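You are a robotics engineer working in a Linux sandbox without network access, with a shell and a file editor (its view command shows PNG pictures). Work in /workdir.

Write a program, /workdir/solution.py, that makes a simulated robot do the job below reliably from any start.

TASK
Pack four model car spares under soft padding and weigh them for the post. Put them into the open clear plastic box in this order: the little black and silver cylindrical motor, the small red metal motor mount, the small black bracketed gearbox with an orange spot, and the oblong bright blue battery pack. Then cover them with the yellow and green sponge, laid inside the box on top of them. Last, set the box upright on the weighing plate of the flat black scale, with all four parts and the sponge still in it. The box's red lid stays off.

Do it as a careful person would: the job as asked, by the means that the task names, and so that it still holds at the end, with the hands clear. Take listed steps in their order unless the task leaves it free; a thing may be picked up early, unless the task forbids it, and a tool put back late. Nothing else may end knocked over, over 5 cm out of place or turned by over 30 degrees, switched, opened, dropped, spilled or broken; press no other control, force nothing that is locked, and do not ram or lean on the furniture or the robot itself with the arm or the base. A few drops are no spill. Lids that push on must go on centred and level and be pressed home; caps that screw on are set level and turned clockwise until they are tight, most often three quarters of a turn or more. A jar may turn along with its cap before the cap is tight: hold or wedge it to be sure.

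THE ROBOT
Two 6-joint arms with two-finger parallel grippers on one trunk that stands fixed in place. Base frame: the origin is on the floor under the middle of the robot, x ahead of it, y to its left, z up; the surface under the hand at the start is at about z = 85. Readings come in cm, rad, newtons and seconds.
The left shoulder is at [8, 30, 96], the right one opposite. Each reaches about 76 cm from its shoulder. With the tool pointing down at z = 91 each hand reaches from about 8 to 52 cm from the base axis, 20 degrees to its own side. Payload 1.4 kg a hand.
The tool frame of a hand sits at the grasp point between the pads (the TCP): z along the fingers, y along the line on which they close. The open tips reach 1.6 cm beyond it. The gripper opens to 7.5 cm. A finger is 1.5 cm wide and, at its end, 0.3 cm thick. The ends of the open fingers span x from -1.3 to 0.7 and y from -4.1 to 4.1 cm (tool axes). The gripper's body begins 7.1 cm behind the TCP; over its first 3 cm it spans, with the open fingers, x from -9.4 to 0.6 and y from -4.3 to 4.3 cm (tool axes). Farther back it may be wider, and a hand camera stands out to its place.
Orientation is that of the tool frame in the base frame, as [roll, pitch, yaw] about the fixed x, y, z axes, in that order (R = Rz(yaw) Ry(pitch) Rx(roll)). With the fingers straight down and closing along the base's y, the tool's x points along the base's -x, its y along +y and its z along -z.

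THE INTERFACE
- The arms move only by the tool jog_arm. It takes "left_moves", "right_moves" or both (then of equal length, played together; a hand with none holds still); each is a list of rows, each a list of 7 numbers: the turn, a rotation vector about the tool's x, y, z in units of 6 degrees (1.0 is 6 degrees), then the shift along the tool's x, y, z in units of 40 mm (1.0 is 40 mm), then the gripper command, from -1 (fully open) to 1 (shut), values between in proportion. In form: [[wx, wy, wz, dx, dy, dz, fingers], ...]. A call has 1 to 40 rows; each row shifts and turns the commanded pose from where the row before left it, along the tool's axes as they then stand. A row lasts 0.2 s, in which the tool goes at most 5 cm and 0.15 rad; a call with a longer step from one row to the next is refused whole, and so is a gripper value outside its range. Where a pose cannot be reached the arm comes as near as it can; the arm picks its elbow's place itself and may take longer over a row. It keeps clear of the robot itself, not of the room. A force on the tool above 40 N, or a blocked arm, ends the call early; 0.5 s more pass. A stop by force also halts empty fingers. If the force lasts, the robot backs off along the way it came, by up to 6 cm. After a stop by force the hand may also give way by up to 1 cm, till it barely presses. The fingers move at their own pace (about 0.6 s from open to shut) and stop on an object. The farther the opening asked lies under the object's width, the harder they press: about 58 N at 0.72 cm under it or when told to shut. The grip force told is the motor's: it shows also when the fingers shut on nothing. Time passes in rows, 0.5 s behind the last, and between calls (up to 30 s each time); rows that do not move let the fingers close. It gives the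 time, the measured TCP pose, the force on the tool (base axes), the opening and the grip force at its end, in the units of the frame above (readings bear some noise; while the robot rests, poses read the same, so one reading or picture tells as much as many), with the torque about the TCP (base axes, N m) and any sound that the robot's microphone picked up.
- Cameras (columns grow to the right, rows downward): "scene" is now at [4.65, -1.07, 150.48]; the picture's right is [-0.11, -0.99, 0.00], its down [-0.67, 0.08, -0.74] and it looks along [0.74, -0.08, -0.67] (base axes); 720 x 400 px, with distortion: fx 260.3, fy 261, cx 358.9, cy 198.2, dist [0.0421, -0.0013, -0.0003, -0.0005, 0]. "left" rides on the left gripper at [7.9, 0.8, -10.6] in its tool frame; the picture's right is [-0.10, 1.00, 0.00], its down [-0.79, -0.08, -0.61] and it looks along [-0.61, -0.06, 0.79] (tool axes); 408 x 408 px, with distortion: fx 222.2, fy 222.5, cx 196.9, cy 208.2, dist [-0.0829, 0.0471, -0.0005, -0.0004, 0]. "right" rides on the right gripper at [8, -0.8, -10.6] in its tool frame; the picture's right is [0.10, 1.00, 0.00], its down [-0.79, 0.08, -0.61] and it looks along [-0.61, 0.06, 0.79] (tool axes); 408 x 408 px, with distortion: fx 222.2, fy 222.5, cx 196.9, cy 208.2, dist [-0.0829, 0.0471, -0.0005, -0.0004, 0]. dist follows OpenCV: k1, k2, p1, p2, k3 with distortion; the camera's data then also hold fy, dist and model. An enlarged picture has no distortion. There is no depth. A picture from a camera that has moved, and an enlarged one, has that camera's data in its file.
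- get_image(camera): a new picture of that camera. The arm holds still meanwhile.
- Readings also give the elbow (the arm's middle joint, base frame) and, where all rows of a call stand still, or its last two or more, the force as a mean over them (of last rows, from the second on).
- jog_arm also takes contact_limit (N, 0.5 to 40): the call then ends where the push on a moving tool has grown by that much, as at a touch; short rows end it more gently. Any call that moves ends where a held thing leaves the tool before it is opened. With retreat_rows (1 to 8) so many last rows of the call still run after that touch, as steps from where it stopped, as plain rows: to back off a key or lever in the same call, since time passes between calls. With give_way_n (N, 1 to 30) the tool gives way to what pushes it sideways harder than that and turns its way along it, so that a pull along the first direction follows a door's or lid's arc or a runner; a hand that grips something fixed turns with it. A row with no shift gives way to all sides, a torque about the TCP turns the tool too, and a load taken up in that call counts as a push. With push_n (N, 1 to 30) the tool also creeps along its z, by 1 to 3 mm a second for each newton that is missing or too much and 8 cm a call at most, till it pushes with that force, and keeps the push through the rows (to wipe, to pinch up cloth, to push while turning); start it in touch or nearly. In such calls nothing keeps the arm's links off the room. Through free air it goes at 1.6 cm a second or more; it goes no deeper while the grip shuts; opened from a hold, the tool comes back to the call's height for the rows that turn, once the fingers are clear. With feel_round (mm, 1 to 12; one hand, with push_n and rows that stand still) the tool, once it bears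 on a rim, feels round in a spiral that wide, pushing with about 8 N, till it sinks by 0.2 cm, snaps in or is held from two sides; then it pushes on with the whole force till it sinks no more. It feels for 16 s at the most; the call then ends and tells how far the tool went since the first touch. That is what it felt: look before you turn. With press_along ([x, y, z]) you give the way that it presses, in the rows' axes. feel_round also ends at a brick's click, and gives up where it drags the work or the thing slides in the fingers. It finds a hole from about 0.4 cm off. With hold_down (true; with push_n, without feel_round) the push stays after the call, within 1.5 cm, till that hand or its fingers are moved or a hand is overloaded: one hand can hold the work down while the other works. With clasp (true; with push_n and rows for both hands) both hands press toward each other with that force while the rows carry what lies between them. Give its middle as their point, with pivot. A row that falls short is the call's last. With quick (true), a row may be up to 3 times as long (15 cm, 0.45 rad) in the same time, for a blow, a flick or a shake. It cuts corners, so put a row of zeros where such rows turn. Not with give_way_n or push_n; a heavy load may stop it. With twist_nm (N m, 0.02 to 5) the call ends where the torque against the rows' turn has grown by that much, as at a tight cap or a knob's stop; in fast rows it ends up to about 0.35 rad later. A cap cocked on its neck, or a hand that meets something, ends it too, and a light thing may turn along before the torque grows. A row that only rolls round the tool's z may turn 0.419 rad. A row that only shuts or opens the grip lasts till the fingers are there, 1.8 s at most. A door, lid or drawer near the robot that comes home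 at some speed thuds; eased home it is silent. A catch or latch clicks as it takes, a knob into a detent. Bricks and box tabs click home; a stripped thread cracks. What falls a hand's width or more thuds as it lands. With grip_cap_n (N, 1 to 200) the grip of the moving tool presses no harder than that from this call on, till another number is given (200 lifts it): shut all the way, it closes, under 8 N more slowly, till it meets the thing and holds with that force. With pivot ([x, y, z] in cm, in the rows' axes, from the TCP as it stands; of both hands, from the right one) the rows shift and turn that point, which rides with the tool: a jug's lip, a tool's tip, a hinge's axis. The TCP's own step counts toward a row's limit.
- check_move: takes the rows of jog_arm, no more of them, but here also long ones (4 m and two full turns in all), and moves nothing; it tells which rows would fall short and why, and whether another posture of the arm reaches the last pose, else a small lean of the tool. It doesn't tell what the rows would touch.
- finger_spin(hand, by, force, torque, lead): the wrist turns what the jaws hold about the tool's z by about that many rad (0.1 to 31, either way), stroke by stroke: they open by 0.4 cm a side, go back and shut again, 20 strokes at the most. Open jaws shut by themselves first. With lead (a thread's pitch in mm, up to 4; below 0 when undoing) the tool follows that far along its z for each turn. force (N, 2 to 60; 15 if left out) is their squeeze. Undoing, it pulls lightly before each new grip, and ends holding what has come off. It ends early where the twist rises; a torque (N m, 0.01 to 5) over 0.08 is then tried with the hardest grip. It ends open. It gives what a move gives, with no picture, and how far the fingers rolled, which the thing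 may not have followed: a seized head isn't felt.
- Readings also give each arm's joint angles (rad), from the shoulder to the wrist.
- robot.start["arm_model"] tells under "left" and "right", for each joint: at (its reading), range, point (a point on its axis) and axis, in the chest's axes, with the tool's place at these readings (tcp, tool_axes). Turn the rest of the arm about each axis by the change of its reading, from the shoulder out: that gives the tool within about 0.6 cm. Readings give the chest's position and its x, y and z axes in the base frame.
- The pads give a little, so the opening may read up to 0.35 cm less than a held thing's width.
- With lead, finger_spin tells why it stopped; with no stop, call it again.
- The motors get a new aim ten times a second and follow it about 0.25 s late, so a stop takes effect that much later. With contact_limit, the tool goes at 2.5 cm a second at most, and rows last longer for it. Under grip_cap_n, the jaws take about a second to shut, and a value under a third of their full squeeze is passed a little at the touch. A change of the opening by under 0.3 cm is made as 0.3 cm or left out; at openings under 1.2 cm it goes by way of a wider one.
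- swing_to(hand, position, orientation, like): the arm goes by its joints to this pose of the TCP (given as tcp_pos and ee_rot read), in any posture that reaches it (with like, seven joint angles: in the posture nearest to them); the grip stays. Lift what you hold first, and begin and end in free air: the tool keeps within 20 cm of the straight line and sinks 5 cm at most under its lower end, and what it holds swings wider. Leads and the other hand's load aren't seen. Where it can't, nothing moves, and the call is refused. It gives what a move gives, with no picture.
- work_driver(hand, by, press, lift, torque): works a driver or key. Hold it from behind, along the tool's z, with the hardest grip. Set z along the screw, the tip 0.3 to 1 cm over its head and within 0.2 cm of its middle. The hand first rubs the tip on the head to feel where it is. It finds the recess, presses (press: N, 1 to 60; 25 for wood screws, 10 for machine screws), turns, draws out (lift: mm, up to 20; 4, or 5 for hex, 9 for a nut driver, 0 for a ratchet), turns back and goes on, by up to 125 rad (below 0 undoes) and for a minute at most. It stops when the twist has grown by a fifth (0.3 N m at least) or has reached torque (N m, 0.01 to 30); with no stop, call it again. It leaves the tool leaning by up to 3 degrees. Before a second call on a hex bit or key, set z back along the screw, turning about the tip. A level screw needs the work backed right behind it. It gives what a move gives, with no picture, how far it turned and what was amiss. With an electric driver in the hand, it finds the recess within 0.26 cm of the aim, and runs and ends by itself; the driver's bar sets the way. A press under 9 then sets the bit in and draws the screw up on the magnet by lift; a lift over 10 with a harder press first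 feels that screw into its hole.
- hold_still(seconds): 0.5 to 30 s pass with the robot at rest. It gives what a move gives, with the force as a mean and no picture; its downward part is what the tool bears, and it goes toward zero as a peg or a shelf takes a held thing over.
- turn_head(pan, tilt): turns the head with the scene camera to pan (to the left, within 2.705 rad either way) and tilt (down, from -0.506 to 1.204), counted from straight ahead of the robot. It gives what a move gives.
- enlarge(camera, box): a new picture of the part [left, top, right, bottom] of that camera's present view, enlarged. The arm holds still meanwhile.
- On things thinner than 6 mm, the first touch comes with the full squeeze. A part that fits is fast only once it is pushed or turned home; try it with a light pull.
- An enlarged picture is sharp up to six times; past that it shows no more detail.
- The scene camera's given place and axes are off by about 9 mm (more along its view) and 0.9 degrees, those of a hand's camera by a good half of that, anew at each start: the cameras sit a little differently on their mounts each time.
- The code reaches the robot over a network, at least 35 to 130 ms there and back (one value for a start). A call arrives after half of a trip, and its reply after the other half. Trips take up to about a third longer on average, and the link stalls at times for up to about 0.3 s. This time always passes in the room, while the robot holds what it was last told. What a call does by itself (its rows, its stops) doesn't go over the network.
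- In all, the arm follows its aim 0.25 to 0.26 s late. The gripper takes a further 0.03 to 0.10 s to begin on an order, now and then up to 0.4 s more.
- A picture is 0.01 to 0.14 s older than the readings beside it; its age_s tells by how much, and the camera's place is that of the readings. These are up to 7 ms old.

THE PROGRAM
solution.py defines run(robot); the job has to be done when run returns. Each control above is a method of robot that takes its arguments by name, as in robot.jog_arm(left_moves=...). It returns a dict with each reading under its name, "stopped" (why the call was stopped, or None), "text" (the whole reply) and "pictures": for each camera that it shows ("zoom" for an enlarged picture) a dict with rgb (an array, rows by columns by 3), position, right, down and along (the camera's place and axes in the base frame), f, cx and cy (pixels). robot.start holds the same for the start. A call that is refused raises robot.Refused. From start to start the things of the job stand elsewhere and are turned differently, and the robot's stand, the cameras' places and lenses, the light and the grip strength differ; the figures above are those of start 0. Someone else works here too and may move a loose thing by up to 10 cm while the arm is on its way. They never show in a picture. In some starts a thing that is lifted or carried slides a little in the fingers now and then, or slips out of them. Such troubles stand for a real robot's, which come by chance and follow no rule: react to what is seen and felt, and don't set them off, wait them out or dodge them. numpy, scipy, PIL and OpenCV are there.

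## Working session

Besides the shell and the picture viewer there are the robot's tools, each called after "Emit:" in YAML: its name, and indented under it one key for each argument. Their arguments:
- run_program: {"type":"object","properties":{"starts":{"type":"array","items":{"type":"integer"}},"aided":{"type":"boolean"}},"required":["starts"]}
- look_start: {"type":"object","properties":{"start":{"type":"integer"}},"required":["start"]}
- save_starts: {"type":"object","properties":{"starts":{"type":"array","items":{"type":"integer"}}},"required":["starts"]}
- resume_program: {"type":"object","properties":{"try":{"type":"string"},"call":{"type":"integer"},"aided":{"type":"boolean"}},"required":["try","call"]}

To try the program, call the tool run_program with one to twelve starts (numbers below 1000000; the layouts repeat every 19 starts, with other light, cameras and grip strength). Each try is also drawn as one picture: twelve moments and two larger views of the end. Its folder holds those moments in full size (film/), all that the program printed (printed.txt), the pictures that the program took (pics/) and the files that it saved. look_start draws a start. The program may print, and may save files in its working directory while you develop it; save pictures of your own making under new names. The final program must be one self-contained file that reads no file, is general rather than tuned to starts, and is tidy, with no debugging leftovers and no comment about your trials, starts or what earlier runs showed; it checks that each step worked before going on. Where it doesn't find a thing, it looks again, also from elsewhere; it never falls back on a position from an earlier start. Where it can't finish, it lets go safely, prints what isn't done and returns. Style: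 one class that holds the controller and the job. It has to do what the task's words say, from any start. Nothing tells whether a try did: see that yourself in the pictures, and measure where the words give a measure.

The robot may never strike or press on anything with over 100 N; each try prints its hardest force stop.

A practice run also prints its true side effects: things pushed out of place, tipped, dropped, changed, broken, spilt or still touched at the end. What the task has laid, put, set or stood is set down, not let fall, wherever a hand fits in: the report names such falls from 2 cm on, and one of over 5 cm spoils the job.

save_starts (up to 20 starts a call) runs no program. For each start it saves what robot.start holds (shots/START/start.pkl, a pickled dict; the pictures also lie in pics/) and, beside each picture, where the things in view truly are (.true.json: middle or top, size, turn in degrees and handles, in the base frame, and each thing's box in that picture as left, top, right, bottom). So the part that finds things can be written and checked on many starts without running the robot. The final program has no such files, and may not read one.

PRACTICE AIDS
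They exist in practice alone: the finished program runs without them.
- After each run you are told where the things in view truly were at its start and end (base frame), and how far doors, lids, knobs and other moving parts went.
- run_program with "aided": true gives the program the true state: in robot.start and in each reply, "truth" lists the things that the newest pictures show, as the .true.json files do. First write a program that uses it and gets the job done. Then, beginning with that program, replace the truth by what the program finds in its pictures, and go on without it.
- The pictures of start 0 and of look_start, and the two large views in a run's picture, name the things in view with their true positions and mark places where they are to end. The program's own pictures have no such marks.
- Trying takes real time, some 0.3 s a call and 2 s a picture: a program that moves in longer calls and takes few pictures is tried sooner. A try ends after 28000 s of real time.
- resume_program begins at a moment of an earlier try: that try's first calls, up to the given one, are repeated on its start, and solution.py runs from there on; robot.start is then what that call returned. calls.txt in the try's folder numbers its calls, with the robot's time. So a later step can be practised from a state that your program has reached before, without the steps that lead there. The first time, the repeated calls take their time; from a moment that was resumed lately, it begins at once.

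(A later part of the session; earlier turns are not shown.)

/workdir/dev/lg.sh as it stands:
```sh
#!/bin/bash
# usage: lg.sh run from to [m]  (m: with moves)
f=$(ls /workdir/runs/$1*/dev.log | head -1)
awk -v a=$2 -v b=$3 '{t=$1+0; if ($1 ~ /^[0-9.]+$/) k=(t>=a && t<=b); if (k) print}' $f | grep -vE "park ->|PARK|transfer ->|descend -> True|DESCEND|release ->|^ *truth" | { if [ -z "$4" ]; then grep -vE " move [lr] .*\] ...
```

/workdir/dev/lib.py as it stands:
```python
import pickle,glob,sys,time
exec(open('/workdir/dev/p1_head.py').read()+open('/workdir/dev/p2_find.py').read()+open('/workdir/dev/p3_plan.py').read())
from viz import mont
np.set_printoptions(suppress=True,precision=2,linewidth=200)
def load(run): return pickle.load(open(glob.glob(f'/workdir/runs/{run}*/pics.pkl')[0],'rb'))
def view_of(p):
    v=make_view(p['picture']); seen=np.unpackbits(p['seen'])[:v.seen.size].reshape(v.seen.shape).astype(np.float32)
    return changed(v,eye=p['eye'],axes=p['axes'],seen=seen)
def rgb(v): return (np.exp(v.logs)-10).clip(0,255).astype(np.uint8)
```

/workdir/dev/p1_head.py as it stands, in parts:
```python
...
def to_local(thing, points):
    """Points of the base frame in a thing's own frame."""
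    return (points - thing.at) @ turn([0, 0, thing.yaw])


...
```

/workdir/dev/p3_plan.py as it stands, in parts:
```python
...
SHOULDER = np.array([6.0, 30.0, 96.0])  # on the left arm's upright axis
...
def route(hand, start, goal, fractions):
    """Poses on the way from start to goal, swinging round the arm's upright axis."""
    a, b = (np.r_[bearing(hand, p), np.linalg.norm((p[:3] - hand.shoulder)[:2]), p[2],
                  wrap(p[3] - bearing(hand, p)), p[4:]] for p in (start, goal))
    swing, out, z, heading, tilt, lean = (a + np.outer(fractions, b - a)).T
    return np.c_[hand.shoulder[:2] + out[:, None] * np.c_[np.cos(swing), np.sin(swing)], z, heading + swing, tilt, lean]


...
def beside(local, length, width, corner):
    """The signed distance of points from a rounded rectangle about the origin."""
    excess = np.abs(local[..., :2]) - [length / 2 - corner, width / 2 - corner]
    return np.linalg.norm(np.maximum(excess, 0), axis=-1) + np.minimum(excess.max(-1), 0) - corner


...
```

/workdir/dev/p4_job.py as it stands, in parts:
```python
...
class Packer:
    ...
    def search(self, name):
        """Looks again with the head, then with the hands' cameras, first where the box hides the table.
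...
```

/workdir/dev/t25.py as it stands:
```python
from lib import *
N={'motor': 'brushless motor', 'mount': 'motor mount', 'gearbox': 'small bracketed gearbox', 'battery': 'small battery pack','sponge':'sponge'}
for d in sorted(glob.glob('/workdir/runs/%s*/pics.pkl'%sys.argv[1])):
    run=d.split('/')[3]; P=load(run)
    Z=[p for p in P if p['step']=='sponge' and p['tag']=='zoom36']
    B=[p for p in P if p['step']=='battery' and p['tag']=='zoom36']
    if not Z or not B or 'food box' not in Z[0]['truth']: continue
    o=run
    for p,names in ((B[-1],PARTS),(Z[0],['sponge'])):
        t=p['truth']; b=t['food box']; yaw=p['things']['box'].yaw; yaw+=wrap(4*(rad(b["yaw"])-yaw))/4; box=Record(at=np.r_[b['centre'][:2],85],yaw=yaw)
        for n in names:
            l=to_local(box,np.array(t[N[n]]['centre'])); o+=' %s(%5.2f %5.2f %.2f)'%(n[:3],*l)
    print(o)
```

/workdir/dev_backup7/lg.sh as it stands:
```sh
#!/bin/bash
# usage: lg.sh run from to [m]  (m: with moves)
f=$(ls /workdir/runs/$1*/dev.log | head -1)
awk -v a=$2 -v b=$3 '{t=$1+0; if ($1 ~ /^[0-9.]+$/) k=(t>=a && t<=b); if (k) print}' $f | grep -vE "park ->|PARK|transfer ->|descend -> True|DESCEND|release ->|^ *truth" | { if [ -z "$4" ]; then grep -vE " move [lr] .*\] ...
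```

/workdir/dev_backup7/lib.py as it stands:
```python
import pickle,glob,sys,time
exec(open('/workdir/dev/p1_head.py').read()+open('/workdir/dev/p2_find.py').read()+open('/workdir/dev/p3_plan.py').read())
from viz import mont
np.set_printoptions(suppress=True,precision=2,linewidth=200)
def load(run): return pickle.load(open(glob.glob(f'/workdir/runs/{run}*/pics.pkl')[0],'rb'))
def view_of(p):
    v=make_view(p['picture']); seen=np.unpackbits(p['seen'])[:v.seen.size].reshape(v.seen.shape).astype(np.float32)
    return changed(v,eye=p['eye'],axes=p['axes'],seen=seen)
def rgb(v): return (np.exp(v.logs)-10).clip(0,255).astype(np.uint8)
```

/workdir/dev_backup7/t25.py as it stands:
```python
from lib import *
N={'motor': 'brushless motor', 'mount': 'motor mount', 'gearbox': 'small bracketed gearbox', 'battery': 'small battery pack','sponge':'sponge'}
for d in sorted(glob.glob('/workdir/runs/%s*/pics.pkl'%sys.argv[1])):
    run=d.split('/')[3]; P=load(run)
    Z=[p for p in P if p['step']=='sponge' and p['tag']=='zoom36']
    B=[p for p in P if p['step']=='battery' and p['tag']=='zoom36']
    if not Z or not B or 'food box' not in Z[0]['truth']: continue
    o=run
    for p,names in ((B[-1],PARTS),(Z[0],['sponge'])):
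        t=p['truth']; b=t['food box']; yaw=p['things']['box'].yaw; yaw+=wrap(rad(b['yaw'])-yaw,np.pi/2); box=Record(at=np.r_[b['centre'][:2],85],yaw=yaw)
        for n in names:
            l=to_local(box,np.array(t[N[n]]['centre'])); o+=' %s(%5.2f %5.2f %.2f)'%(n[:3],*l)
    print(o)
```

View /workdir/runs/025_start280/film.png

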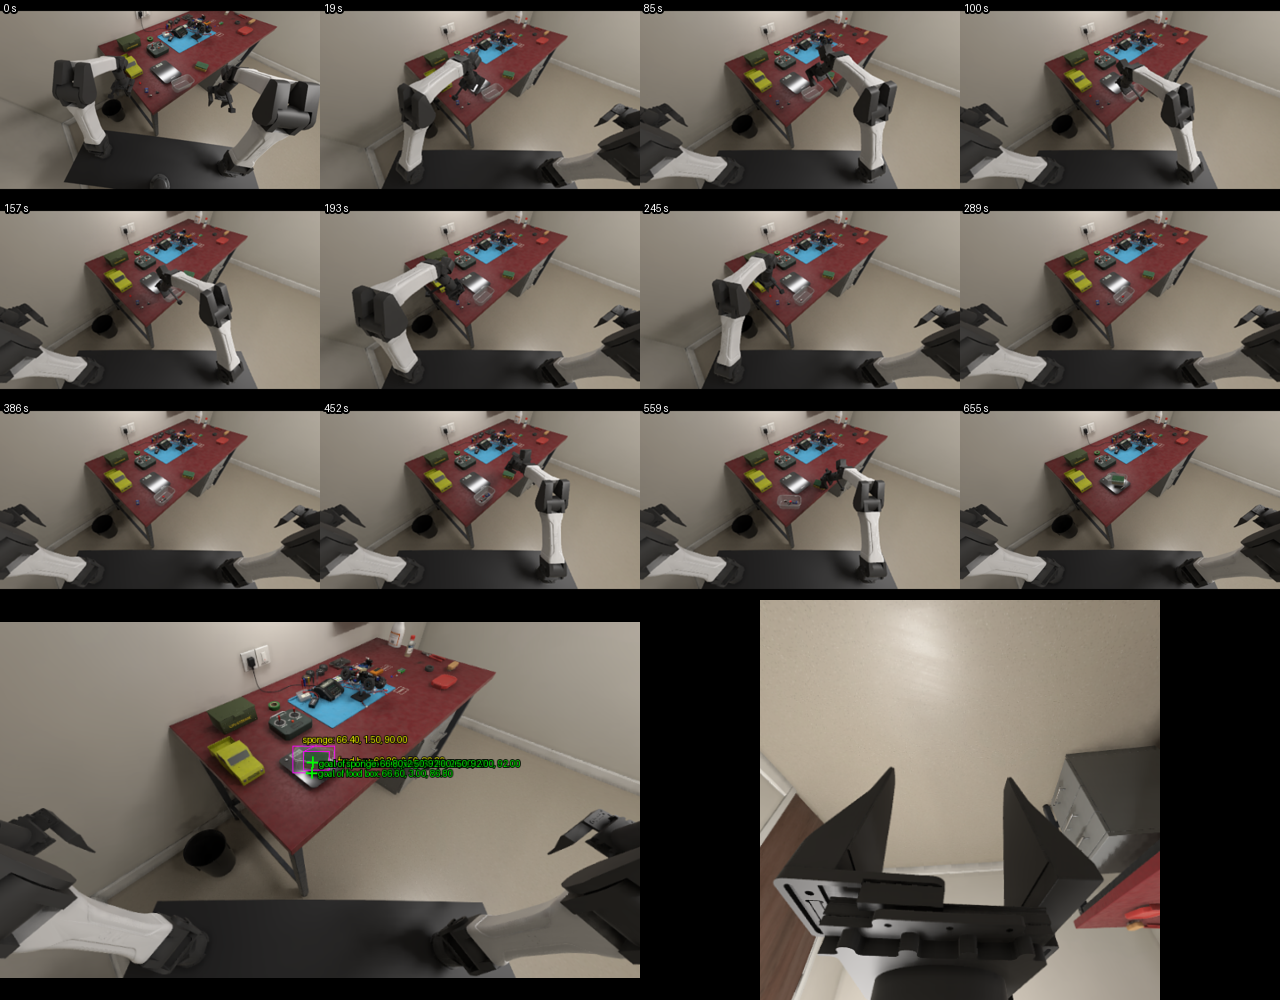

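```bash
cd /workdir/dev; W=230 ./lg.sh 025_start269 152 162 m | grep -vE "register|viewpoint|fit_|find_|pic |bias" | tail -7; W=230 ./lg.sh 025_start273 212 225 m | grep -vE "register|viewpoint|fit_|find_|pic |bias" | tail -8
```

```text
 153.3 move l [59.23 10.15 89.55 | 2 35 0] err [-0.11 -0.31 0.64] [ 0.5 0.8 -0.4] w4.56 F [ 1. -1. 2.] 
 154.2 move l [59.23 10.15 89.55 | 2 35 0] err [-0.09 0.02 -0.34] [ 0. -0.4 0.5] w4.56 F [ 6. -4. 2.] 
 155.3 move l [59.71 10.17 88.15 | 2 35 0] err [-0.02 0.2 0.07] [-0.3 -0.1 0.4] w4.56 F [-2. 0. 1.] 
 156.5 move l [60.19 10.19 86.75 | 2 35 0] err [-0.04 0.04 0.04] [-0.1 -0.1 0.1] w4.56 F [-7. 3. 0.] 
 159.7 fingers 0.0 {'grip_cap_n': 25.0} -> w0.00 grip 17.4 pose [60.45 10.23 86.77 | 3 35 -0] F [ 1. -1. 3.] 
 161.4 fingers 4.5 {} -> w4.49 grip 0.1 pose [60.50 10.14 86.83 | 3 35 -0] F [ 0. -0. 2.] 
 214.8 move l [43.41 3.43 89.61 | 292 25 0] err [-0.12 0.01 -0.1 ] [-0.4 -0.2 -0.2] w4.51 F [-0. 1. 1.] 
 216.0 move l [43.55 3.10 88.21 | 292 25 0] err [ 0.19 -0.27 0.36] [-0.1 0.5 0.1] w4.51 F [1. 1. 2.] 
 216.8 move l [43.55 3.10 88.21 | 292 25 0] err [-0.14 0.01 -0.45] [ 0.1 -0.4 -0.4] w4.51 F [-4. 3. 0.] 
 217.7 move l [43.55 3.10 88.21 | 292 25 0] err [-0.09 0. -0.4 ] [ 0.1 -0.2 -0.3] w4.51 F [ 5. -2. 1.] 
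 218.7 move l [43.69 2.77 86.81 | 292 25 0] err [0.16 0.03 0.66] [-0.2 0.5 0.2] w4.51 F [-1. 0. 2.] 
 219.6 move l [43.69 2.77 86.81 | 292 25 0] err [0.15 0.08 0.18] [0.1 0.4 0.5] w4.51 F [ 6. -2. 5.] 
 220.4 move l [43.69 2.77 86.81 | 292 25 0] err [0.14 0.07 0.16] [0. 0.4 0.4] w4.51 F [-0. 1. 5.] 
 223.4 fingers 0.0 {'grip_cap_n': 25.0} -> w0.00 grip 20.5 pose [43.77 2.74 86.99 | -68 25 1] F [-2. 2. 4.] 
```

Emit:
run_program:
  starts: [274,275,277,278,279,281,282,283,284,299]
  aided: true

```text
start 274: the program ran to its end; ended at 349 s after 203 calls; force stops 0; side effects: none; picture: runs/026_start274/film.png
truly, at the start (base frame, cm): brushless motor middle [39.1, 13.3, 85.8], turned 94.0 degrees; food box middle [40.0, -10.0, 88.0], turned -90.0 degrees; motor mount middle [40.6, 1.9, 85.5], turned 33.0 degrees; small bracketed gearbox middle [49.7, 18.8, 85.6], turned -138.0 degrees; small battery pack middle [48.8, 13.8, 85.5], turned 75.0 degrees; sponge middle [43.4, -33.8, 86.6]; scale pan top [54.2, -10.0, 86.8], turned 90.0 degrees; scale middle [56.0, -10.0, 85.9], turned 90.0 degrees; scale tare button middle [64.6, -4.5, 86.9], slid to -0.0 (shut 0.0, open 0.2); pickup body shell middle [78.9, 10.5, 88.8], turned -90.0 degrees
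truly, at the end (base frame, cm): brushless motor middle [54.4, -6.1, 88.0], turned 98.0 degrees; food box middle [54.0, -9.4, 89.8], turned -90.0 degrees; motor mount middle [56.3, -9.4, 87.7], turned 90.0 degrees; small bracketed gearbox middle [53.1, -9.3, 87.8], turned -94.0 degrees; small battery pack middle [54.6, -13.4, 87.7], turned 167.0 degrees; sponge middle [54.3, -10.0, 90.1]
truly, parts that move: scale tare button slides from 0 (shut) to 2 (open) mm: -0 at the start, -0 to -0 on the way, -0 at the end; throttle stick turns from 0 (shut) to 25 (open) degrees: 0 at the start, 0 to 0 on the way, 0 at the end; radio power switch slides from 0 (shut) to 10 (open) mm: 0 at the start, 0 to 0 on the way, 0 at the end; steering stick turns from 0 (shut) to 25 (open) degrees: -0 at the start, -0 to -0 on the way, -0 at the end; front right wheel turns from 0 (shut) to 360 (open) degrees: -0 at the start, -0 to -0 on the way, -0 at the end; battery strap turns from 0 (shut) to 180 (open) degrees: 180 at the start, 180 to 180 on the way, 180 at the end

start 275: the program ran to its end; ended at 388 s after 219 calls; force stops 0; side effects: none; picture: runs/026_start275/film.png
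truly, at the start (base frame, cm): brushless motor middle [57.4, 11.1, 85.8], turned 32.0 degrees; food box middle [45.0, -10.0, 88.0], turned -90.0 degrees; motor mount middle [42.1, 2.0, 85.5], turned 152.0 degrees; small bracketed gearbox middle [60.0, 17.2, 85.6], turned -13.0 degrees; small battery pack middle [42.7, 12.8, 85.5], turned 138.0 degrees; sponge middle [58.0, -32.8, 86.6]; scale pan top [59.2, -10.0, 86.8], turned 90.0 degrees; scale middle [61.0, -10.0, 85.9], turned 90.0 degrees; scale tare button middle [69.6, -4.5, 86.9], slid to -0.0 (shut 0.0, open 0.2)
truly, at the end (base frame, cm): brushless motor middle [60.0, -6.1, 88.0], turned 81.0 degrees; food box middle [59.2, -9.3, 89.8], turned -90.0 degrees; motor mount middle [61.4, -9.4, 87.7], turned -179.0 degrees; small bracketed gearbox middle [58.8, -9.5, 87.8], turned 4.0 degrees; small battery pack middle [59.4, -13.0, 87.7], turned 165.0 degrees; sponge middle [59.2, -10.3, 90.1]; scale pan top [59.2, -10.0, 86.8], turned 90.0 degrees
truly, parts that move: scale tare button slides from 0 (shut) to 2 (open) mm: -0 at the start, -0 to -0 on the way, -0 at the end; radio power switch slides from 0 (shut) to 10 (open) mm: 0 at the start, 0 to 0 on the way, 0 at the end; front right wheel turns from 0 (shut) to 360 (open) degrees: -0 at the start, -0 to -0 on the way, -0 at the end; steering stick turns from 0 (shut) to 25 (open) degrees: -0 at the start, -0 to -0 on the way, -0 at the end; throttle stick turns from 0 (shut) to 25 (open) degrees: 0 at the start, 0 to 0 on the way, 0 at the end; battery strap turns from 0 (shut) to 180 (open) degrees: 180 at the start, 180 to 180 on the way, 180 at the end

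start 277: the program ran to its end; ended at 373 s after 220 calls; force stops 0; side effects: none; picture: runs/026_start277/film.png
truly, at the start (base frame, cm): brushless motor middle [41.3, 14.1, 85.8], turned 180.0 degrees; food box middle [45.0, -5.0, 88.0], turned -90.0 degrees; motor mount middle [49.0, 17.7, 85.5], turned 33.0 degrees; small bracketed gearbox middle [68.0, 17.2, 85.6], turned 1.0 degrees; small battery pack middle [47.1, 12.4, 85.5], turned -22.0 degrees; sponge middle [51.3, -29.2, 86.6]; scale pan top [59.2, -5.0, 86.8], turned 90.0 degrees; scale middle [61.0, -5.0, 85.9], turned 90.0 degrees; scale tare button middle [69.6, 0.5, 86.9], slid to -0.0 (shut 0.0, open 0.2); front right wheel middle [73.1, -58.0, 96.6], turned to -0.0 degrees (shut 0.0, open 360.0); light kit lead middle [74.3, -58.5, 85.9], turned -90.0 degrees
truly, at the end (base frame, cm): brushless motor middle [60.1, -1.6, 88.0], turned -89.0 degrees; food box middle [59.6, -4.8, 89.8], turned -89.0 degrees; motor mount middle [61.8, -4.6, 87.7], turned 92.0 degrees; small bracketed gearbox middle [59.3, -4.7, 87.8], turned 8.0 degrees; small battery pack middle [60.1, -8.4, 87.7], turned -1.0 degrees; sponge middle [59.8, -5.0, 90.1]; scale pan top [59.2, -5.0, 86.8], turned 90.0 degrees
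truly, parts that move: scale tare button slides from 0 (shut) to 2 (open) mm: -0 at the start, -0 to -0 on the way, -0 at the end; front right wheel turns from 0 (shut) to 360 (open) degrees: -0 at the start, -0 to -0 on the way, -0 at the end; throttle stick turns from 0 (shut) to 25 (open) degrees: 0 at the start, 0 to 0 on the way, 0 at the end; radio power switch slides from 0 (shut) to 10 (open) mm: 0 at the start, 0 to 0 on the way, 0 at the end; battery strap turns from 0 (shut) to 180 (open) degrees: 180 at the start, 180 to 180 on the way, 180 at the end; front left wheel turns from 0 (shut) to 360 (open) degrees: -0 at the start, -0 to -0 on the way, -0 at the end; steering tie rod turns from 0 (shut) to 30 (open) degrees: -0 at the start, -0 to -0 on the way, -0 at the end; steering servo arm turns from 0 (shut) to 30 (open) degrees: 0 at the start, 0 to 0 on the way, 0 at the end

start 278: the program ran to its end; ended at 374 s after 212 calls; force stops 0; side effects: none; picture: runs/026_start278/film.png
truly, at the start (base frame, cm): brushless motor middle [48.3, 22.8, 85.8], turned -52.0 degrees; food box middle [45.0, -5.0, 88.0], turned -90.0 degrees; motor mount middle [42.4, 15.9, 85.5], turned -90.0 degrees; small bracketed gearbox middle [56.0, 21.8, 85.6], turned -77.0 degrees; small battery pack middle [42.8, 22.3, 85.5], turned -126.0 degrees; sponge middle [50.9, -28.2, 86.6]; scale pan top [59.2, -5.0, 86.8], turned 90.0 degrees; scale middle [61.0, -5.0, 85.9], turned 90.0 degrees; scale tare button middle [69.6, 0.5, 86.9], slid to -0.0 (shut 0.0, open 0.2); front right wheel middle [73.1, -58.0, 96.6], turned to -0.0 degrees (shut 0.0, open 360.0); light kit lead middle [74.3, -58.5, 85.9], turned -90.0 degrees
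truly, at the end (base frame, cm): brushless motor middle [59.8, -2.0, 88.0], turned -78.0 degrees; food box middle [59.3, -5.1, 89.8], turned -90.0 degrees; motor mount middle [61.4, -4.8, 87.7], turned -90.0 degrees; small bracketed gearbox middle [58.5, -5.6, 87.8], turned -91.0 degrees; small battery pack middle [59.8, -9.1, 87.7], turned 158.0 degrees; sponge middle [59.4, -6.1, 90.1]; scale pan top [59.2, -5.0, 86.8], turned 90.0 degrees
truly, parts that move: scale tare button slides from 0 (shut) to 2 (open) mm: -0 at the start, -0 to -0 on the way, -0 at the end; front right wheel turns from 0 (shut) to 360 (open) degrees: -0 at the start, -0 to -0 on the way, -0 at the end; battery strap turns from 0 (shut) to 180 (open) degrees: 180 at the start, 180 to 180 on the way, 180 at the end; front left wheel turns from 0 (shut) to 360 (open) degrees: -0 at the start, -0 to -0 on the way, -0 at the end; steering tie rod turns from 0 (shut) to 30 (open) degrees: -0 at the start, -0 to -0 on the way, -0 at the end; steering servo arm turns from 0 (shut) to 30 (open) degrees: 0 at the start, 0 to 0 on the way, 0 at the end; left steering knuckle turns from 0 (shut) to 28 (open) degrees: 0 at the start, 0 to 0 on the way, 0 at the end; radio power switch slides from 0 (shut) to 10 (open) mm: 0 at the start, 0 to 0 on the way, 0 at the end

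start 279: the program ran to its end; ended at 354 s after 202 calls; force stops 0; side effects: none; picture: runs/026_start279/film.png
truly, at the start (base frame, cm): brushless motor middle [44.8, 23.9, 85.8], turned -103.0 degrees; food box middle [42.7, -10.8, 88.0], turned -93.0 degrees; motor mount middle [58.1, 19.7, 85.5], turned 138.0 degrees; small bracketed gearbox middle [65.7, 20.3, 85.6], turned 31.0 degrees; small battery pack middle [49.3, 14.3, 85.5], turned -32.0 degrees; sponge middle [46.6, -26.8, 86.6]; scale pan top [59.2, -5.0, 86.8], turned 90.0 degrees; scale middle [61.0, -5.0, 85.9], turned 90.0 degrees; scale tare button middle [69.6, 0.5, 86.9], slid to -0.0 (shut 0.0, open 0.2); front right wheel middle [73.1, -58.0, 96.6], turned to -0.0 degrees (shut 0.0, open 360.0); light kit lead middle [74.3, -58.5, 85.9], turned -90.0 degrees
truly, at the end (base frame, cm): brushless motor middle [59.7, -1.5, 88.0], turned -97.0 degrees; food box middle [59.4, -4.5, 89.8], turned -89.0 degrees; motor mount middle [61.8, -4.8, 87.7], turned 91.0 degrees; small bracketed gearbox middle [59.4, -4.8, 87.8], turned 57.0 degrees; small battery pack middle [59.5, -8.7, 87.7], turned -5.0 degrees; sponge middle [59.5, -5.4, 90.1]; scale pan top [59.2, -5.0, 86.8], turned 90.0 degrees
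truly, parts that move: scale tare button slides from 0 (shut) to 2 (open) mm: -0 at the start, -0 to -0 on the way, -0 at the end; front right wheel turns from 0 (shut) to 360 (open) degrees: -0 at the start, -0 to -0 on the way, -0 at the end; throttle stick turns from 0 (shut) to 25 (open) degrees: 0 at the start, 0 to 0 on the way, 0 at the end; radio power switch slides from 0 (shut) to 10 (open) mm: 0 at the start, 0 to 0 on the way, 0 at the end; battery strap turns from 0 (shut) to 180 (open) degrees: 180 at the start, 180 to 180 on the way, 180 at the end; front left wheel turns from 0 (shut) to 360 (open) degrees: -0 at the start, -0 to -0 on the way, -0 at the end; rear right wheel turns from 0 (shut) to 360 (open) degrees: -0 at the start, -0 to -0 on the way, -0 at the end; charger mode key slides from 0 (shut) to 1 (open) mm: -0 at the start, -0 to -0 on the way, -0 at the end

start 281: the program ran to its end; ended at 331 s after 197 calls; force stops 0; side effects: none; picture: runs/026_start281/film.png
truly, at the start (base frame, cm): brushless motor middle [45.4, 19.0, 85.8], turned -7.0 degrees; food box middle [45.0, -5.0, 88.0], turned -90.0 degrees; motor mount middle [52.9, 7.5, 85.5], turned -45.0 degrees; small bracketed gearbox middle [47.1, 11.4, 85.6], turned 54.0 degrees; small battery pack middle [61.3, 20.5, 85.5], turned -165.0 degrees; sponge middle [56.4, -29.2, 86.6]; scale pan top [59.2, -5.0, 86.8], turned 90.0 degrees; scale middle [61.0, -5.0, 85.9], turned 90.0 degrees; scale tare button middle [69.6, 0.5, 86.9], slid to -0.0 (shut 0.0, open 0.2); front right wheel middle [73.1, -58.0, 96.6], turned to -0.0 degrees (shut 0.0, open 360.0)
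truly, at the end (base frame, cm): brushless motor middle [59.0, -0.9, 88.0], turned 101.0 degrees; food box middle [58.7, -4.3, 89.8], turned -90.0 degrees; motor mount middle [61.0, -4.2, 87.7], turned -2.0 degrees; small bracketed gearbox middle [57.8, -4.2, 87.8], turned 92.0 degrees; small battery pack middle [59.2, -7.9, 87.7], turned 176.0 degrees; sponge middle [58.8, -4.2, 90.1]
truly, parts that move: scale tare button slides from 0 (shut) to 2 (open) mm: -0 at the start, -0 to -0 on the way, -0 at the end; front right wheel turns from 0 (shut) to 360 (open) degrees: -0 at the start, -0 to -0 on the way, -0 at the end; throttle stick turns from 0 (shut) to 25 (open) degrees: 0 at the start, 0 to 0 on the way, 0 at the end; radio power switch slides from 0 (shut) to 10 (open) mm: 0 at the start, 0 to 0 on the way, 0 at the end; front left wheel turns from 0 (shut) to 360 (open) degrees: -0 at the start, -0 to -0 on the way, -0 at the end; battery strap turns from 0 (shut) to 180 (open) degrees: 180 at the start, 180 to 180 on the way, 180 at the end; steering tie rod turns from 0 (shut) to 30 (open) degrees: -0 at the start, -0 to -0 on the way, -0 at the end; left steering knuckle turns from 0 (shut) to 28 (open) degrees: 0 at the start, 0 to 0 on the way, 0 at the end

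start 282: the program ran to its end; ended at 392 s after 232 calls; force stops 0; side effects: none; picture: runs/026_start282/film.png
truly, at the start (base frame, cm): brushless motor middle [48.8, 12.0, 85.8], turned -67.0 degrees; food box middle [42.5, -10.7, 88.0], turned -81.0 degrees; motor mount middle [53.5, 1.1, 85.5], turned -20.0 degrees; small bracketed gearbox middle [55.3, 9.0, 85.6], turned 105.0 degrees; small battery pack middle [40.0, 10.4, 85.5], turned -92.0 degrees; sponge middle [57.9, -34.0, 86.6]; scale pan top [59.2, -10.0, 86.8], turned 90.0 degrees; scale middle [61.0, -10.0, 85.9], turned 90.0 degrees; scale tare button middle [69.6, -4.5, 86.9], slid to -0.0 (shut 0.0, open 0.2)
truly, at the end (base frame, cm): brushless motor middle [59.6, -5.7, 88.0], turned -105.0 degrees; food box middle [59.6, -10.0, 89.8], turned -90.0 degrees; motor mount middle [61.4, -8.7, 87.7], turned -82.0 degrees; small bracketed gearbox middle [58.5, -9.2, 87.8], turned 87.0 degrees; small battery pack middle [59.4, -13.0, 87.7], turned 177.0 degrees; sponge middle [59.7, -9.0, 90.1]; scale pan top [59.2, -10.0, 86.8], turned 90.0 degrees
truly, parts that move: scale tare button slides from 0 (shut) to 2 (open) mm: -0 at the start, -0 to -0 on the way, -0 at the end; front right wheel turns from 0 (shut) to 360 (open) degrees: -0 at the start, -0 to -0 on the way, -0 at the end; radio power switch slides from 0 (shut) to 10 (open) mm: 0 at the start, 0 to 0 on the way, 0 at the end; battery strap turns from 0 (shut) to 180 (open) degrees: 180 at the start, 180 to 180 on the way, 180 at the end; steering tie rod turns from 0 (shut) to 30 (open) degrees: -0 at the start, -0 to -0 on the way, -0 at the end; left steering knuckle turns from 0 (shut)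 to 28 (open) degrees: 0 at the start, 0 to 0 on the way, 0 at the end; throttle stick turns from 0 (shut) to 25 (open) degrees: 0 at the start, 0 to 0 on the way, 0 at the end; steering stick turns from 0 (shut) to 25 (open) degrees: -0 at the start, -0 to -0 on the way, -0 at the end

start 283: the program ran to its end; ended at 353 s after 208 calls; force stops 0; side effects: none; picture: runs/026_start283/film.png
truly, at the start (base frame, cm): brushless motor middle [46.4, 8.4, 85.8], turned -74.0 degrees; food box middle [43.5, -6.7, 88.0], turned 90.0 degrees; motor mount middle [53.2, 6.7, 85.5], turned 178.0 degrees; small bracketed gearbox middle [63.1, 12.4, 85.6], turned 101.0 degrees; small battery pack middle [41.9, 16.9, 85.5], turned -99.0 degrees; sponge middle [52.3, -27.2, 86.6]; scale pan top [59.2, -5.0, 86.8], turned 90.0 degrees; scale middle [61.0, -5.0, 85.9], turned 90.0 degrees; scale tare button middle [69.6, 0.5, 86.9], slid to -0.0 (shut 0.0, open 0.2); front right wheel middle [73.1, -58.0, 96.6], turned to -0.0 degrees (shut 0.0, open 360.0); light kit lead middle [74.3, -58.5, 85.9], turned -90.0 degrees
truly, at the end (base frame, cm): brushless motor middle [59.4, -1.1, 88.0], turned -91.0 degrees; food box middle [59.3, -4.5, 89.8], turned 91.0 degrees; motor mount middle [61.1, -4.3, 87.7], turned -91.0 degrees; small bracketed gearbox middle [58.8, -4.4, 87.8], turned 90.0 degrees; small battery pack middle [60.0, -8.5, 87.7], turned -12.0 degrees; sponge middle [59.4, -5.5, 90.1]; scale pan top [59.2, -5.0, 86.8], turned 90.0 degrees
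truly, parts that move: scale tare button slides from 0 (shut) to 2 (open) mm: -0 at the start, -0 to -0 on the way, -0 at the end; front right wheel turns from 0 (shut) to 360 (open) degrees: -0 at the start, -0 to -0 on the way, -0 at the end; throttle stick turns from 0 (shut) to 25 (open) degrees: 0 at the start, 0 to 0 on the way, 0 at the end; front left wheel turns from 0 (shut) to 360 (open) degrees: -0 at the start, -0 to -0 on the way, -0 at the end; battery strap turns from 0 (shut) to 180 (open) degrees: 180 at the start, 180 to 180 on the way, 180 at the end; steering tie rod turns from 0 (shut) to 30 (open) degrees: -0 at the start, -0 to -0 on the way, -0 at the end; left steering knuckle turns from 0 (shut) to 28 (open) degrees: 0 at the start, 0 to 0 on the way, 0 at the end; radio power switch slides from 0 (shut) to 10 (open) mm: 0 at the start, 0 to 0 on the way, 0 at the end

start 284: the program ran to its end; ended at 366 s after 216 calls; force stops 0; side effects: none; picture: runs/026_start284/film.png
truly, at the start (base frame, cm): brushless motor middle [44.9, 7.2, 85.8], turned -99.0 degrees; food box middle [45.0, -5.0, 88.0], turned -90.0 degrees; motor mount middle [39.9, 13.1, 85.5], turned -113.0 degrees; small bracketed gearbox middle [55.6, 19.1, 85.6], turned -6.0 degrees; small battery pack middle [64.0, 18.4, 85.5], turned -2.0 degrees; sponge middle [60.9, -21.1, 86.6]; scale pan top [59.2, -5.0, 86.8], turned 90.0 degrees; scale middle [61.0, -5.0, 85.9], turned 90.0 degrees; scale tare button middle [69.6, 0.5, 86.9], slid to -0.0 (shut 0.0, open 0.2); front right wheel middle [73.1, -58.0, 96.6], turned to -0.0 degrees (shut 0.0, open 360.0); light kit lead middle [74.3, -58.5, 85.9], turned -90.0 degrees
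truly, at the end (base frame, cm): brushless motor middle [59.5, -1.3, 88.0], turned -78.0 degrees; food box middle [59.2, -4.5, 89.8], turned -89.0 degrees; motor mount middle [61.5, -4.5, 87.7], turned -89.0 degrees; small bracketed gearbox middle [58.2, -5.1, 87.8], turned 6.0 degrees; small battery pack middle [59.8, -8.5, 87.7], turned -13.0 degrees; sponge middle [59.2, -5.1, 90.1]; scale pan top [59.2, -5.0, 86.8], turned 90.0 degrees
truly, parts that move: scale tare button slides from 0 (shut) to 2 (open) mm: -0 at the start, -0 to -0 on the way, -0 at the end; front right wheel turns from 0 (shut) to 360 (open) degrees: -0 at the start, -0 to -0 on the way, -0 at the end; radio power switch slides from 0 (shut) to 10 (open) mm: 0 at the start, 0 to 0 on the way, 0 at the end; steering stick turns from 0 (shut) to 25 (open) degrees: -0 at the start, -0 to -0 on the way, -0 at the end; battery strap turns from 0 (shut) to 180 (open) degrees: 180 at the start, 180 to 180 on the way, 180 at the end; steering tie rod turns from 0 (shut) to 30 (open) degrees: -0 at the start, -0 to -0 on the way, -0 at the end; steering servo arm turns from 0 (shut) to 30 (open) degrees: 0 at the start, 0 to 0 on the way, 0 at the end; left steering knuckle turns from 0 (shut) to 28 (open) degrees: 0 at the start, 0 to 0 on the way, 0 at the end

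start 299: the program ran to its end; ended at 548 s after 269 calls; force stops 0; side effects: none; picture: runs/026_start299/film.png
truly, at the start (base frame, cm): brushless motor middle [43.3, 12.7, 85.8], turned 22.0 degrees; food box middle [54.7, -9.1, 88.0], turned -53.0 degrees; motor mount middle [53.9, 22.7, 85.5], turned -35.0 degrees; small bracketed gearbox middle [47.1, 8.3, 85.6], turned 28.0 degrees; small battery pack middle [47.7, 16.3, 85.5], turned -166.0 degrees; sponge middle [76.7, -24.9, 86.6]; scale pan top [66.6, 3.0, 86.8], turned 135.0 degrees; pickup body shell middle [69.6, 35.0, 88.8], turned -45.0 degrees; scale middle [67.9, 4.2, 85.9], turned 135.0 degrees
truly, at the end (base frame, cm): brushless motor middle [63.9, 1.9, 88.0], turned 112.0 degrees; food box middle [66.5, 3.1, 89.8], turned 27.0 degrees; motor mount middle [66.1, 4.6, 87.7], turned -46.0 degrees; sponge middle [67.4, 3.6, 90.1]
truly, parts that move: scale tare button slides from 0 (shut) to 2 (open) mm: -0 at the start, -0 to -0 on the way, -0 at the end; throttle stick turns from 0 (shut) to 25 (open) degrees: 0 at the start, 0 to 0 on the way, 0 at the end; radio power switch slides from 0 (shut) to 10 (open) mm: 0 at the start, 0 to 0 on the way, 0 at the end; front right wheel turns from 0 (shut) to 360 (open) degrees: -0 at the start, -0 to -0 on the way, -0 at the end; steering tie rod turns from 0 (shut) to 30 (open) degrees: -0 at the start, -0 to -0 on the way, -0 at the end; steering stick turns from 0 (shut) to 25 (open) degrees: -0 at the start, -0 to -0 on the way, -0 at the end
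```

```bash
cd /workdir/dev; python3 sumry.py 026; python3 t25.py 026; for r in "025_start269 140 200 gea" "025_start273 200 262 bat"; do set -- $r; awk -v a=$2 -v b=$3 '{t=$1+0; if ($1 ~ /^[0-9.]+$/) k=(t>=a && t<=b); if (k) print}' ../runs/$1/dev.log | grep -E "bias|truth|register|fit_small|fingers 0|PICK " | sed -E "s/ +/ /g; s/(bias [^]]*\] [^]]*\]).*($4\([^)]*\)).*/\1 \2/; s/truth.*($4\([^)]*\)).*/truth \1/" | cut -c1-150; done
```

```text
026_start274 348.1 spo:reg0@253 w4.90 spo:reg0@278 (0.80,0.50 y0 s0.93) (0.71,0.69 y0 s0.87) 
026_start275 387.2 mot:PICKFAIL@71 w4.72 (1.11,0.38 y2 s0.92) (1.12,0.57 y4 s0.89) 
026_start277 372.2 mot:PICKFAIL@62 w4.75 (0.19,0.50 y-2 s0.92) (0.31,0.69 y2 s0.90) 
026_start278 372.6 mot:stop@61 mot:PICKFAIL@65 w4.67 (1.10,0.41 y0 s0.93) (1.22,0.67 y2 s0.90) 
026_start279 352.6 w4.90 spo:reg0@272 spo:reg0@272 (1.09,0.44 y0 s0.93) box:descF@340 (1.02,0.57 y4 s0.90) 
026_start281 330.5 gea:fp0@181 bat:fp0@233 w4.24 spo:reg0@260 (-0.00,0.50 y2 s0.91) (0.10,0.70 y2 s0.88) 
026_start282 390.9 w4.29 spo:reg0@292 spo:reg0@292 (0.37,0.45 y-2 s0.93) box:stop@346 box:PUTNONE@346 (-0.81,0.59 y4 s0.88) 
026_start283 352.2 w4.72 spo:reg0@272 (1.09,0.42 y2 s0.95) (1.12,0.57 y2 s0.90) 
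026_start284 365.2 mot:PICKFAIL@65 gea:fp0@214 bat:fp0@268 w4.37 (0.70,0.40 y0 s0.91) (0.72,0.68 y2 s0.89) 
026_start299 546.7 mot:fetch@44 spo:drag@344 spo:fetch@375 w0.65 w4.21 (1.26,0.10 y0 s0.87) box:reg0@515 box:reg0@515 (1.38,-0.17 y0 s0.89) 
026_start274 mot(-3.30  0.30 1.20) mou( 0.10  2.20 0.90) gea( 0.10 -1.00 1.00) bat( 4.10  0.40 0.90) spo( 0.60  0.20 3.30)
026_start275 mot(-3.20  0.80 1.20) mou( 0.10  2.30 0.90) gea( 0.20 -0.40 1.00) bat( 3.60  0.20 0.90) spo( 1.00 -0.00 3.30)
026_start277 mot(-3.10  0.50 1.20) mou(-0.10  2.10 0.90) gea(-0.10 -0.40 1.00) bat( 3.60  0.40 0.90) spo( 0.20  0.20 3.30)
026_start278 mot(-3.10  0.50 1.20) mou(-0.20  2.10 0.90) gea( 0.50 -0.90 1.00) bat( 4.00  0.50 0.90) spo( 1.10  0.10 3.30)
026_start279 mot(-2.91  0.30 1.20) mou( 0.32  2.41 0.90) gea( 0.30  0.01 1.00) bat( 4.20  0.05 0.90) spo( 0.90  0.03 3.30)
026_start281 mot(-3.40  0.30 1.20) mou(-0.10  2.30 0.90) gea(-0.10 -0.90 1.00) bat( 3.60  0.50 0.90) spo(-0.10  0.10 3.40)
026_start282 mot(-3.04 -0.08 1.20) mou(-0.36  1.77 0.90) gea( 0.14 -1.13 1.00) bat( 3.82 -0.13 0.90) spo( 0.34  0.26 3.30)
026_start283 mot(-3.40  0.20 1.20) mou(-0.20  1.90 0.90) gea(-0.10 -0.50 1.00) bat( 4.00  0.70 0.90) spo( 1.00  0.12 3.30)
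026_start284 mot(-3.20  0.20 1.20) mou( 0.00  2.20 0.90) gea( 0.60 -1.20 1.00) bat( 4.00  0.50 0.90) spo( 0.60 -0.00 3.30)
026_start299 mot(-2.69  0.09 1.20) mou( 0.33  1.49 0.90) gea( 0.23 -0.77 1.00) bat( 3.96  0.21 0.90) spo( 0.97  0.17 3.30)
 150.2 register -> <n133 rot [-0.21 -0.32 -0.05] shift [0.02 0.12 0.04]> 0.4s
 150.2 bias [-0.28 0.07 0.09] [-0.19 0.69 1.25] gea(60.90,10.20,85.60 y-84)
 150.2 fit_small gearbox -> (60.96,10.22,85.0 y-88 s0.69 sh0.03) 0.0s
 159.7 fingers 0.0 {'grip_cap_n': 25.0} -> w0.00 grip 17.4 pose [60.45 10.23 86.77 | 3 35 -0] F [ 1. -1. 3.] 
 172.0 fit_small gearbox -> (53.90,13.76,85.0 y-78 s0.78 sh0.01) 0.1s
 truth gea(53.80,13.90,85.60 y-77)
 172.0 PICK gearbox <cost 0.4 [53.48 13.66 86.82 | 12 20 0] left>
 182.9 register -> <n156 rot [-0.12 0.11 0.13] shift [ 0.14 -0.1 0.13]> 0.5s
 182.9 bias [-0.15 -0.03 0.22] [-0.1 0.58 1.08] gea(53.80,13.90,85.60 y-77)
 182.9 fit_small gearbox -> (53.95,13.76,85.0 y-78 s0.66 sh0.01) 0.0s
 191.7 fingers 0.0 {'grip_cap_n': 25.0} -> w2.12 grip 22.4 pose [53.45 14.03 86.91 | 13 20 0] F [ 4. -2. 4.] 
 211.3 register -> <n102 rot [-0.06 -1.3 0.21] shift [0.36 0.5 0.09]> 0.4s
 211.3 bias [ 0.15 -0.18 0.35] [-2.14 2.19 1.05] bat(43.70,2.30,85.50 y-69)
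 211.3 fit_small battery -> (43.90,2.27,85.0 y112 s0.81 sh0.37) 0.0s
 223.4 fingers 0.0 {'grip_cap_n': 25.0} -> w0.00 grip 20.5 pose [43.77 2.74 86.99 | -68 25 1] F [-2. 2. 4.] 
 235.5 fit_small battery -> (46.16,10.77,85.0 y110 s0.94 sh0.27) 0.1s
 truth bat(46.00,10.70,85.50 y-71)
 235.5 PICK battery <cost 1.0 [46.01 11.17 86.82 | 290 20 0] left>
 247.4 register -> <n176 rot [-0.77 -0.08 0.14] shift [ 0.07 0.19 -0.02]> 0.6s
 247.4 bias [0.22 0.02 0.33] [-2.58 1.55 0.75] bat(46.00,10.70,85.50 y-71)
 247.4 fit_small battery -> (46.16,10.72,85.0 y110 s0.80 sh0.35) 0.0s
 255.8 fingers 0.0 {'grip_cap_n': 25.0} -> w2.22 grip 24.3 pose [46.15 11.04 86.96 | -70 20 0] F [-3. 1. 1.] 
```

```bash
cd /workdir/dev; cat > t40.py <<'E'
import glob,re
for f in sorted(glob.glob('/workdir/runs/0[012]*/dev.log')):
    run=f.split('/')[3]; L=open(f).read().split('\n'); load=None; tg=None; n=0
    for i,l in enumerate(L):
        m=re.match(r'\s*([\d.]+) PICK (\w+)',l)
        if m: load=m[2]
        m=re.match(r'\s*([\d.]+)\s+fingers 0.0 .*w([\d.]+) .*pose (\[.*?\|)',l)
        if m: tg=float(m[1]); gp=m[3]; n+=float(m[2])>0.1
        if 'held thing left' in l:
            t=float(l.split()[0]); row=re.search(r'row (\d+)',l)[1]
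            nx=[x for x in L[i:] if x.strip().startswith('truth')][:1]
            pv=[x for x in L[:i] if x.strip().startswith('truth')][-1:]
            g=lambda x:re.search(load[:3]+r'\([^)]*\)',x[0])[0] if x and load[:3]+'(' in x[0] else ''
            print(run,load,'lift#%d'%n,'dt %.1f row %s'%(t-tg,row),g(pv),'->',g(nx))
E
python3 t40.py; ls ../runs | awk -F_ '$1>="010"' | wc -l
```

```text
011_start29 gearbox lift#3 dt 7.5 row 11 gea(45.70,8.70,85.60 y-60) -> gea(50.80,-5.30,86.30 y27)
012_start48 sponge lift#5 dt 3.6 row 6 spo(63.80,-14.90,86.60 y0) -> spo(61.50,-14.40,86.60 y0)
013_start23 motor lift#1 dt 3.5 row 5 mot(41.20,23.10,85.80 y7) -> mot(42.10,51.50,0.80 y-117)
013_start27 motor lift#1 dt 6.8 row 1 mot(39.10,13.30,85.80 y94) -> mot(39.30,-4.80,86.20 y34)
020_start109 gearbox lift#3 dt 2.9 row 3 gea(47.10,8.30,85.60 y28) -> gea(47.20,8.40,85.60 y43)
022_start195 gearbox lift#3 dt 0.0 row 2 gea(64.90,19.00,85.60 y-3) -> gea(43.80,-5.10,86.00 y-2)
022_start204 sponge lift#9 dt 5.1 row 1 spo(65.90,-17.90,86.60 y0) -> spo(69.20,-17.00,86.60 y0)
025_start271 box lift#6 dt 5.4 row 8 box(45.10,-5.10,88.00 y-90) -> box(45.20,-3.20,88.00 y-87)
025_start280 box lift#1 dt 2.9 row 4 box(54.70,-9.10,88.00 y-53) -> box(54.60,-9.50,88.00 y-52)
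026_start278 motor lift#1 dt 2.8 row 3 mot(48.30,22.80,85.80 y-52) -> mot(48.90,23.20,85.80 y-52)
026_start282 box lift#6 dt 3.5 row 1 box(42.60,-10.50,88.00 y-82) -> box(41.30,-11.10,88.00 y-82)
87
```

```bash
cd /workdir/dev; cat > t41.py <<'E'
from lib import *
import re
tot={}
for f in sorted(glob.glob('/workdir/runs/02[2356]*/dev.log')):
    run=f.split('/')[3]; L=open(f).read().split('\n'); P=load(run); sc=[p['things']['scale'] for p in P if 'scale' in p['things']][3]
    name=None; tr=None
    for l in L:
        m=re.match(r'\s*([\d.]+) PICK (\w+)',l)
        if m: name=m[2]; tr=None
        m=re.match(r'\s*([\d.]+)\s+fingers 0.0 .*w([\d.]+) .*pose \[(.*?)\|',l)
        if m and float(m[2])>0.1: tr=[(float(m[1]),np.array(m[3].split(),float))]
        m=re.match(r'\s*([\d.]+)\s+move ([lr]) \[(.*?)\|.*err \[(.*?)\]',l)
        if m and tr: tr.append((float(m[1]),np.array(m[3].split(),float)+np.array(m[4].split(),float))); side=1 if m[2]=='l' else -1
        if tr and ('RELEASE' in l):
            h=Record(shoulder=SHOULDER*[1,side,1]); pts=[]
            for (t0,a),(t1,b) in zip(tr,tr[1:]):
                ts=np.arange(t0,t1,0.05); fr=np.clip((ts-t0-0.25)/max(t1-t0-0.6,0.1),0,1)
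                pts+=list(np.c_[ts-tr[0][0],route(h,np.r_[a,0,0,0],np.r_[b,0,0,0],fr)[:,:3]])
            pts=np.array(pts); pts=pts[(pts[:,0]>0.8)&(pts[:,0]<6.5)]
            d=beside(to_local(sc,pts[:,1:]),22,17,2)
            tot.setdefault(name,[]).append((d<0).mean()); tr=None
print({k:(len(v),round(np.mean(v),3),round(max(v),2)) for k,v in tot.items()})
E
python3 t41.py
```

```text
{'motor': (40, np.float64(0.0), np.float64(0.0)), 'mount': (40, np.float64(0.014), np.float64(0.12)), 'gearbox': (40, np.float64(0.005), np.float64(0.1)), 'battery': (39, np.float64(0.001), np.float64(0.02)), 'sponge': (39, np.float64(0.004), np.float64(0.12)), 'box': (53, np.float64(0.178), np.float64(0.47))}
```

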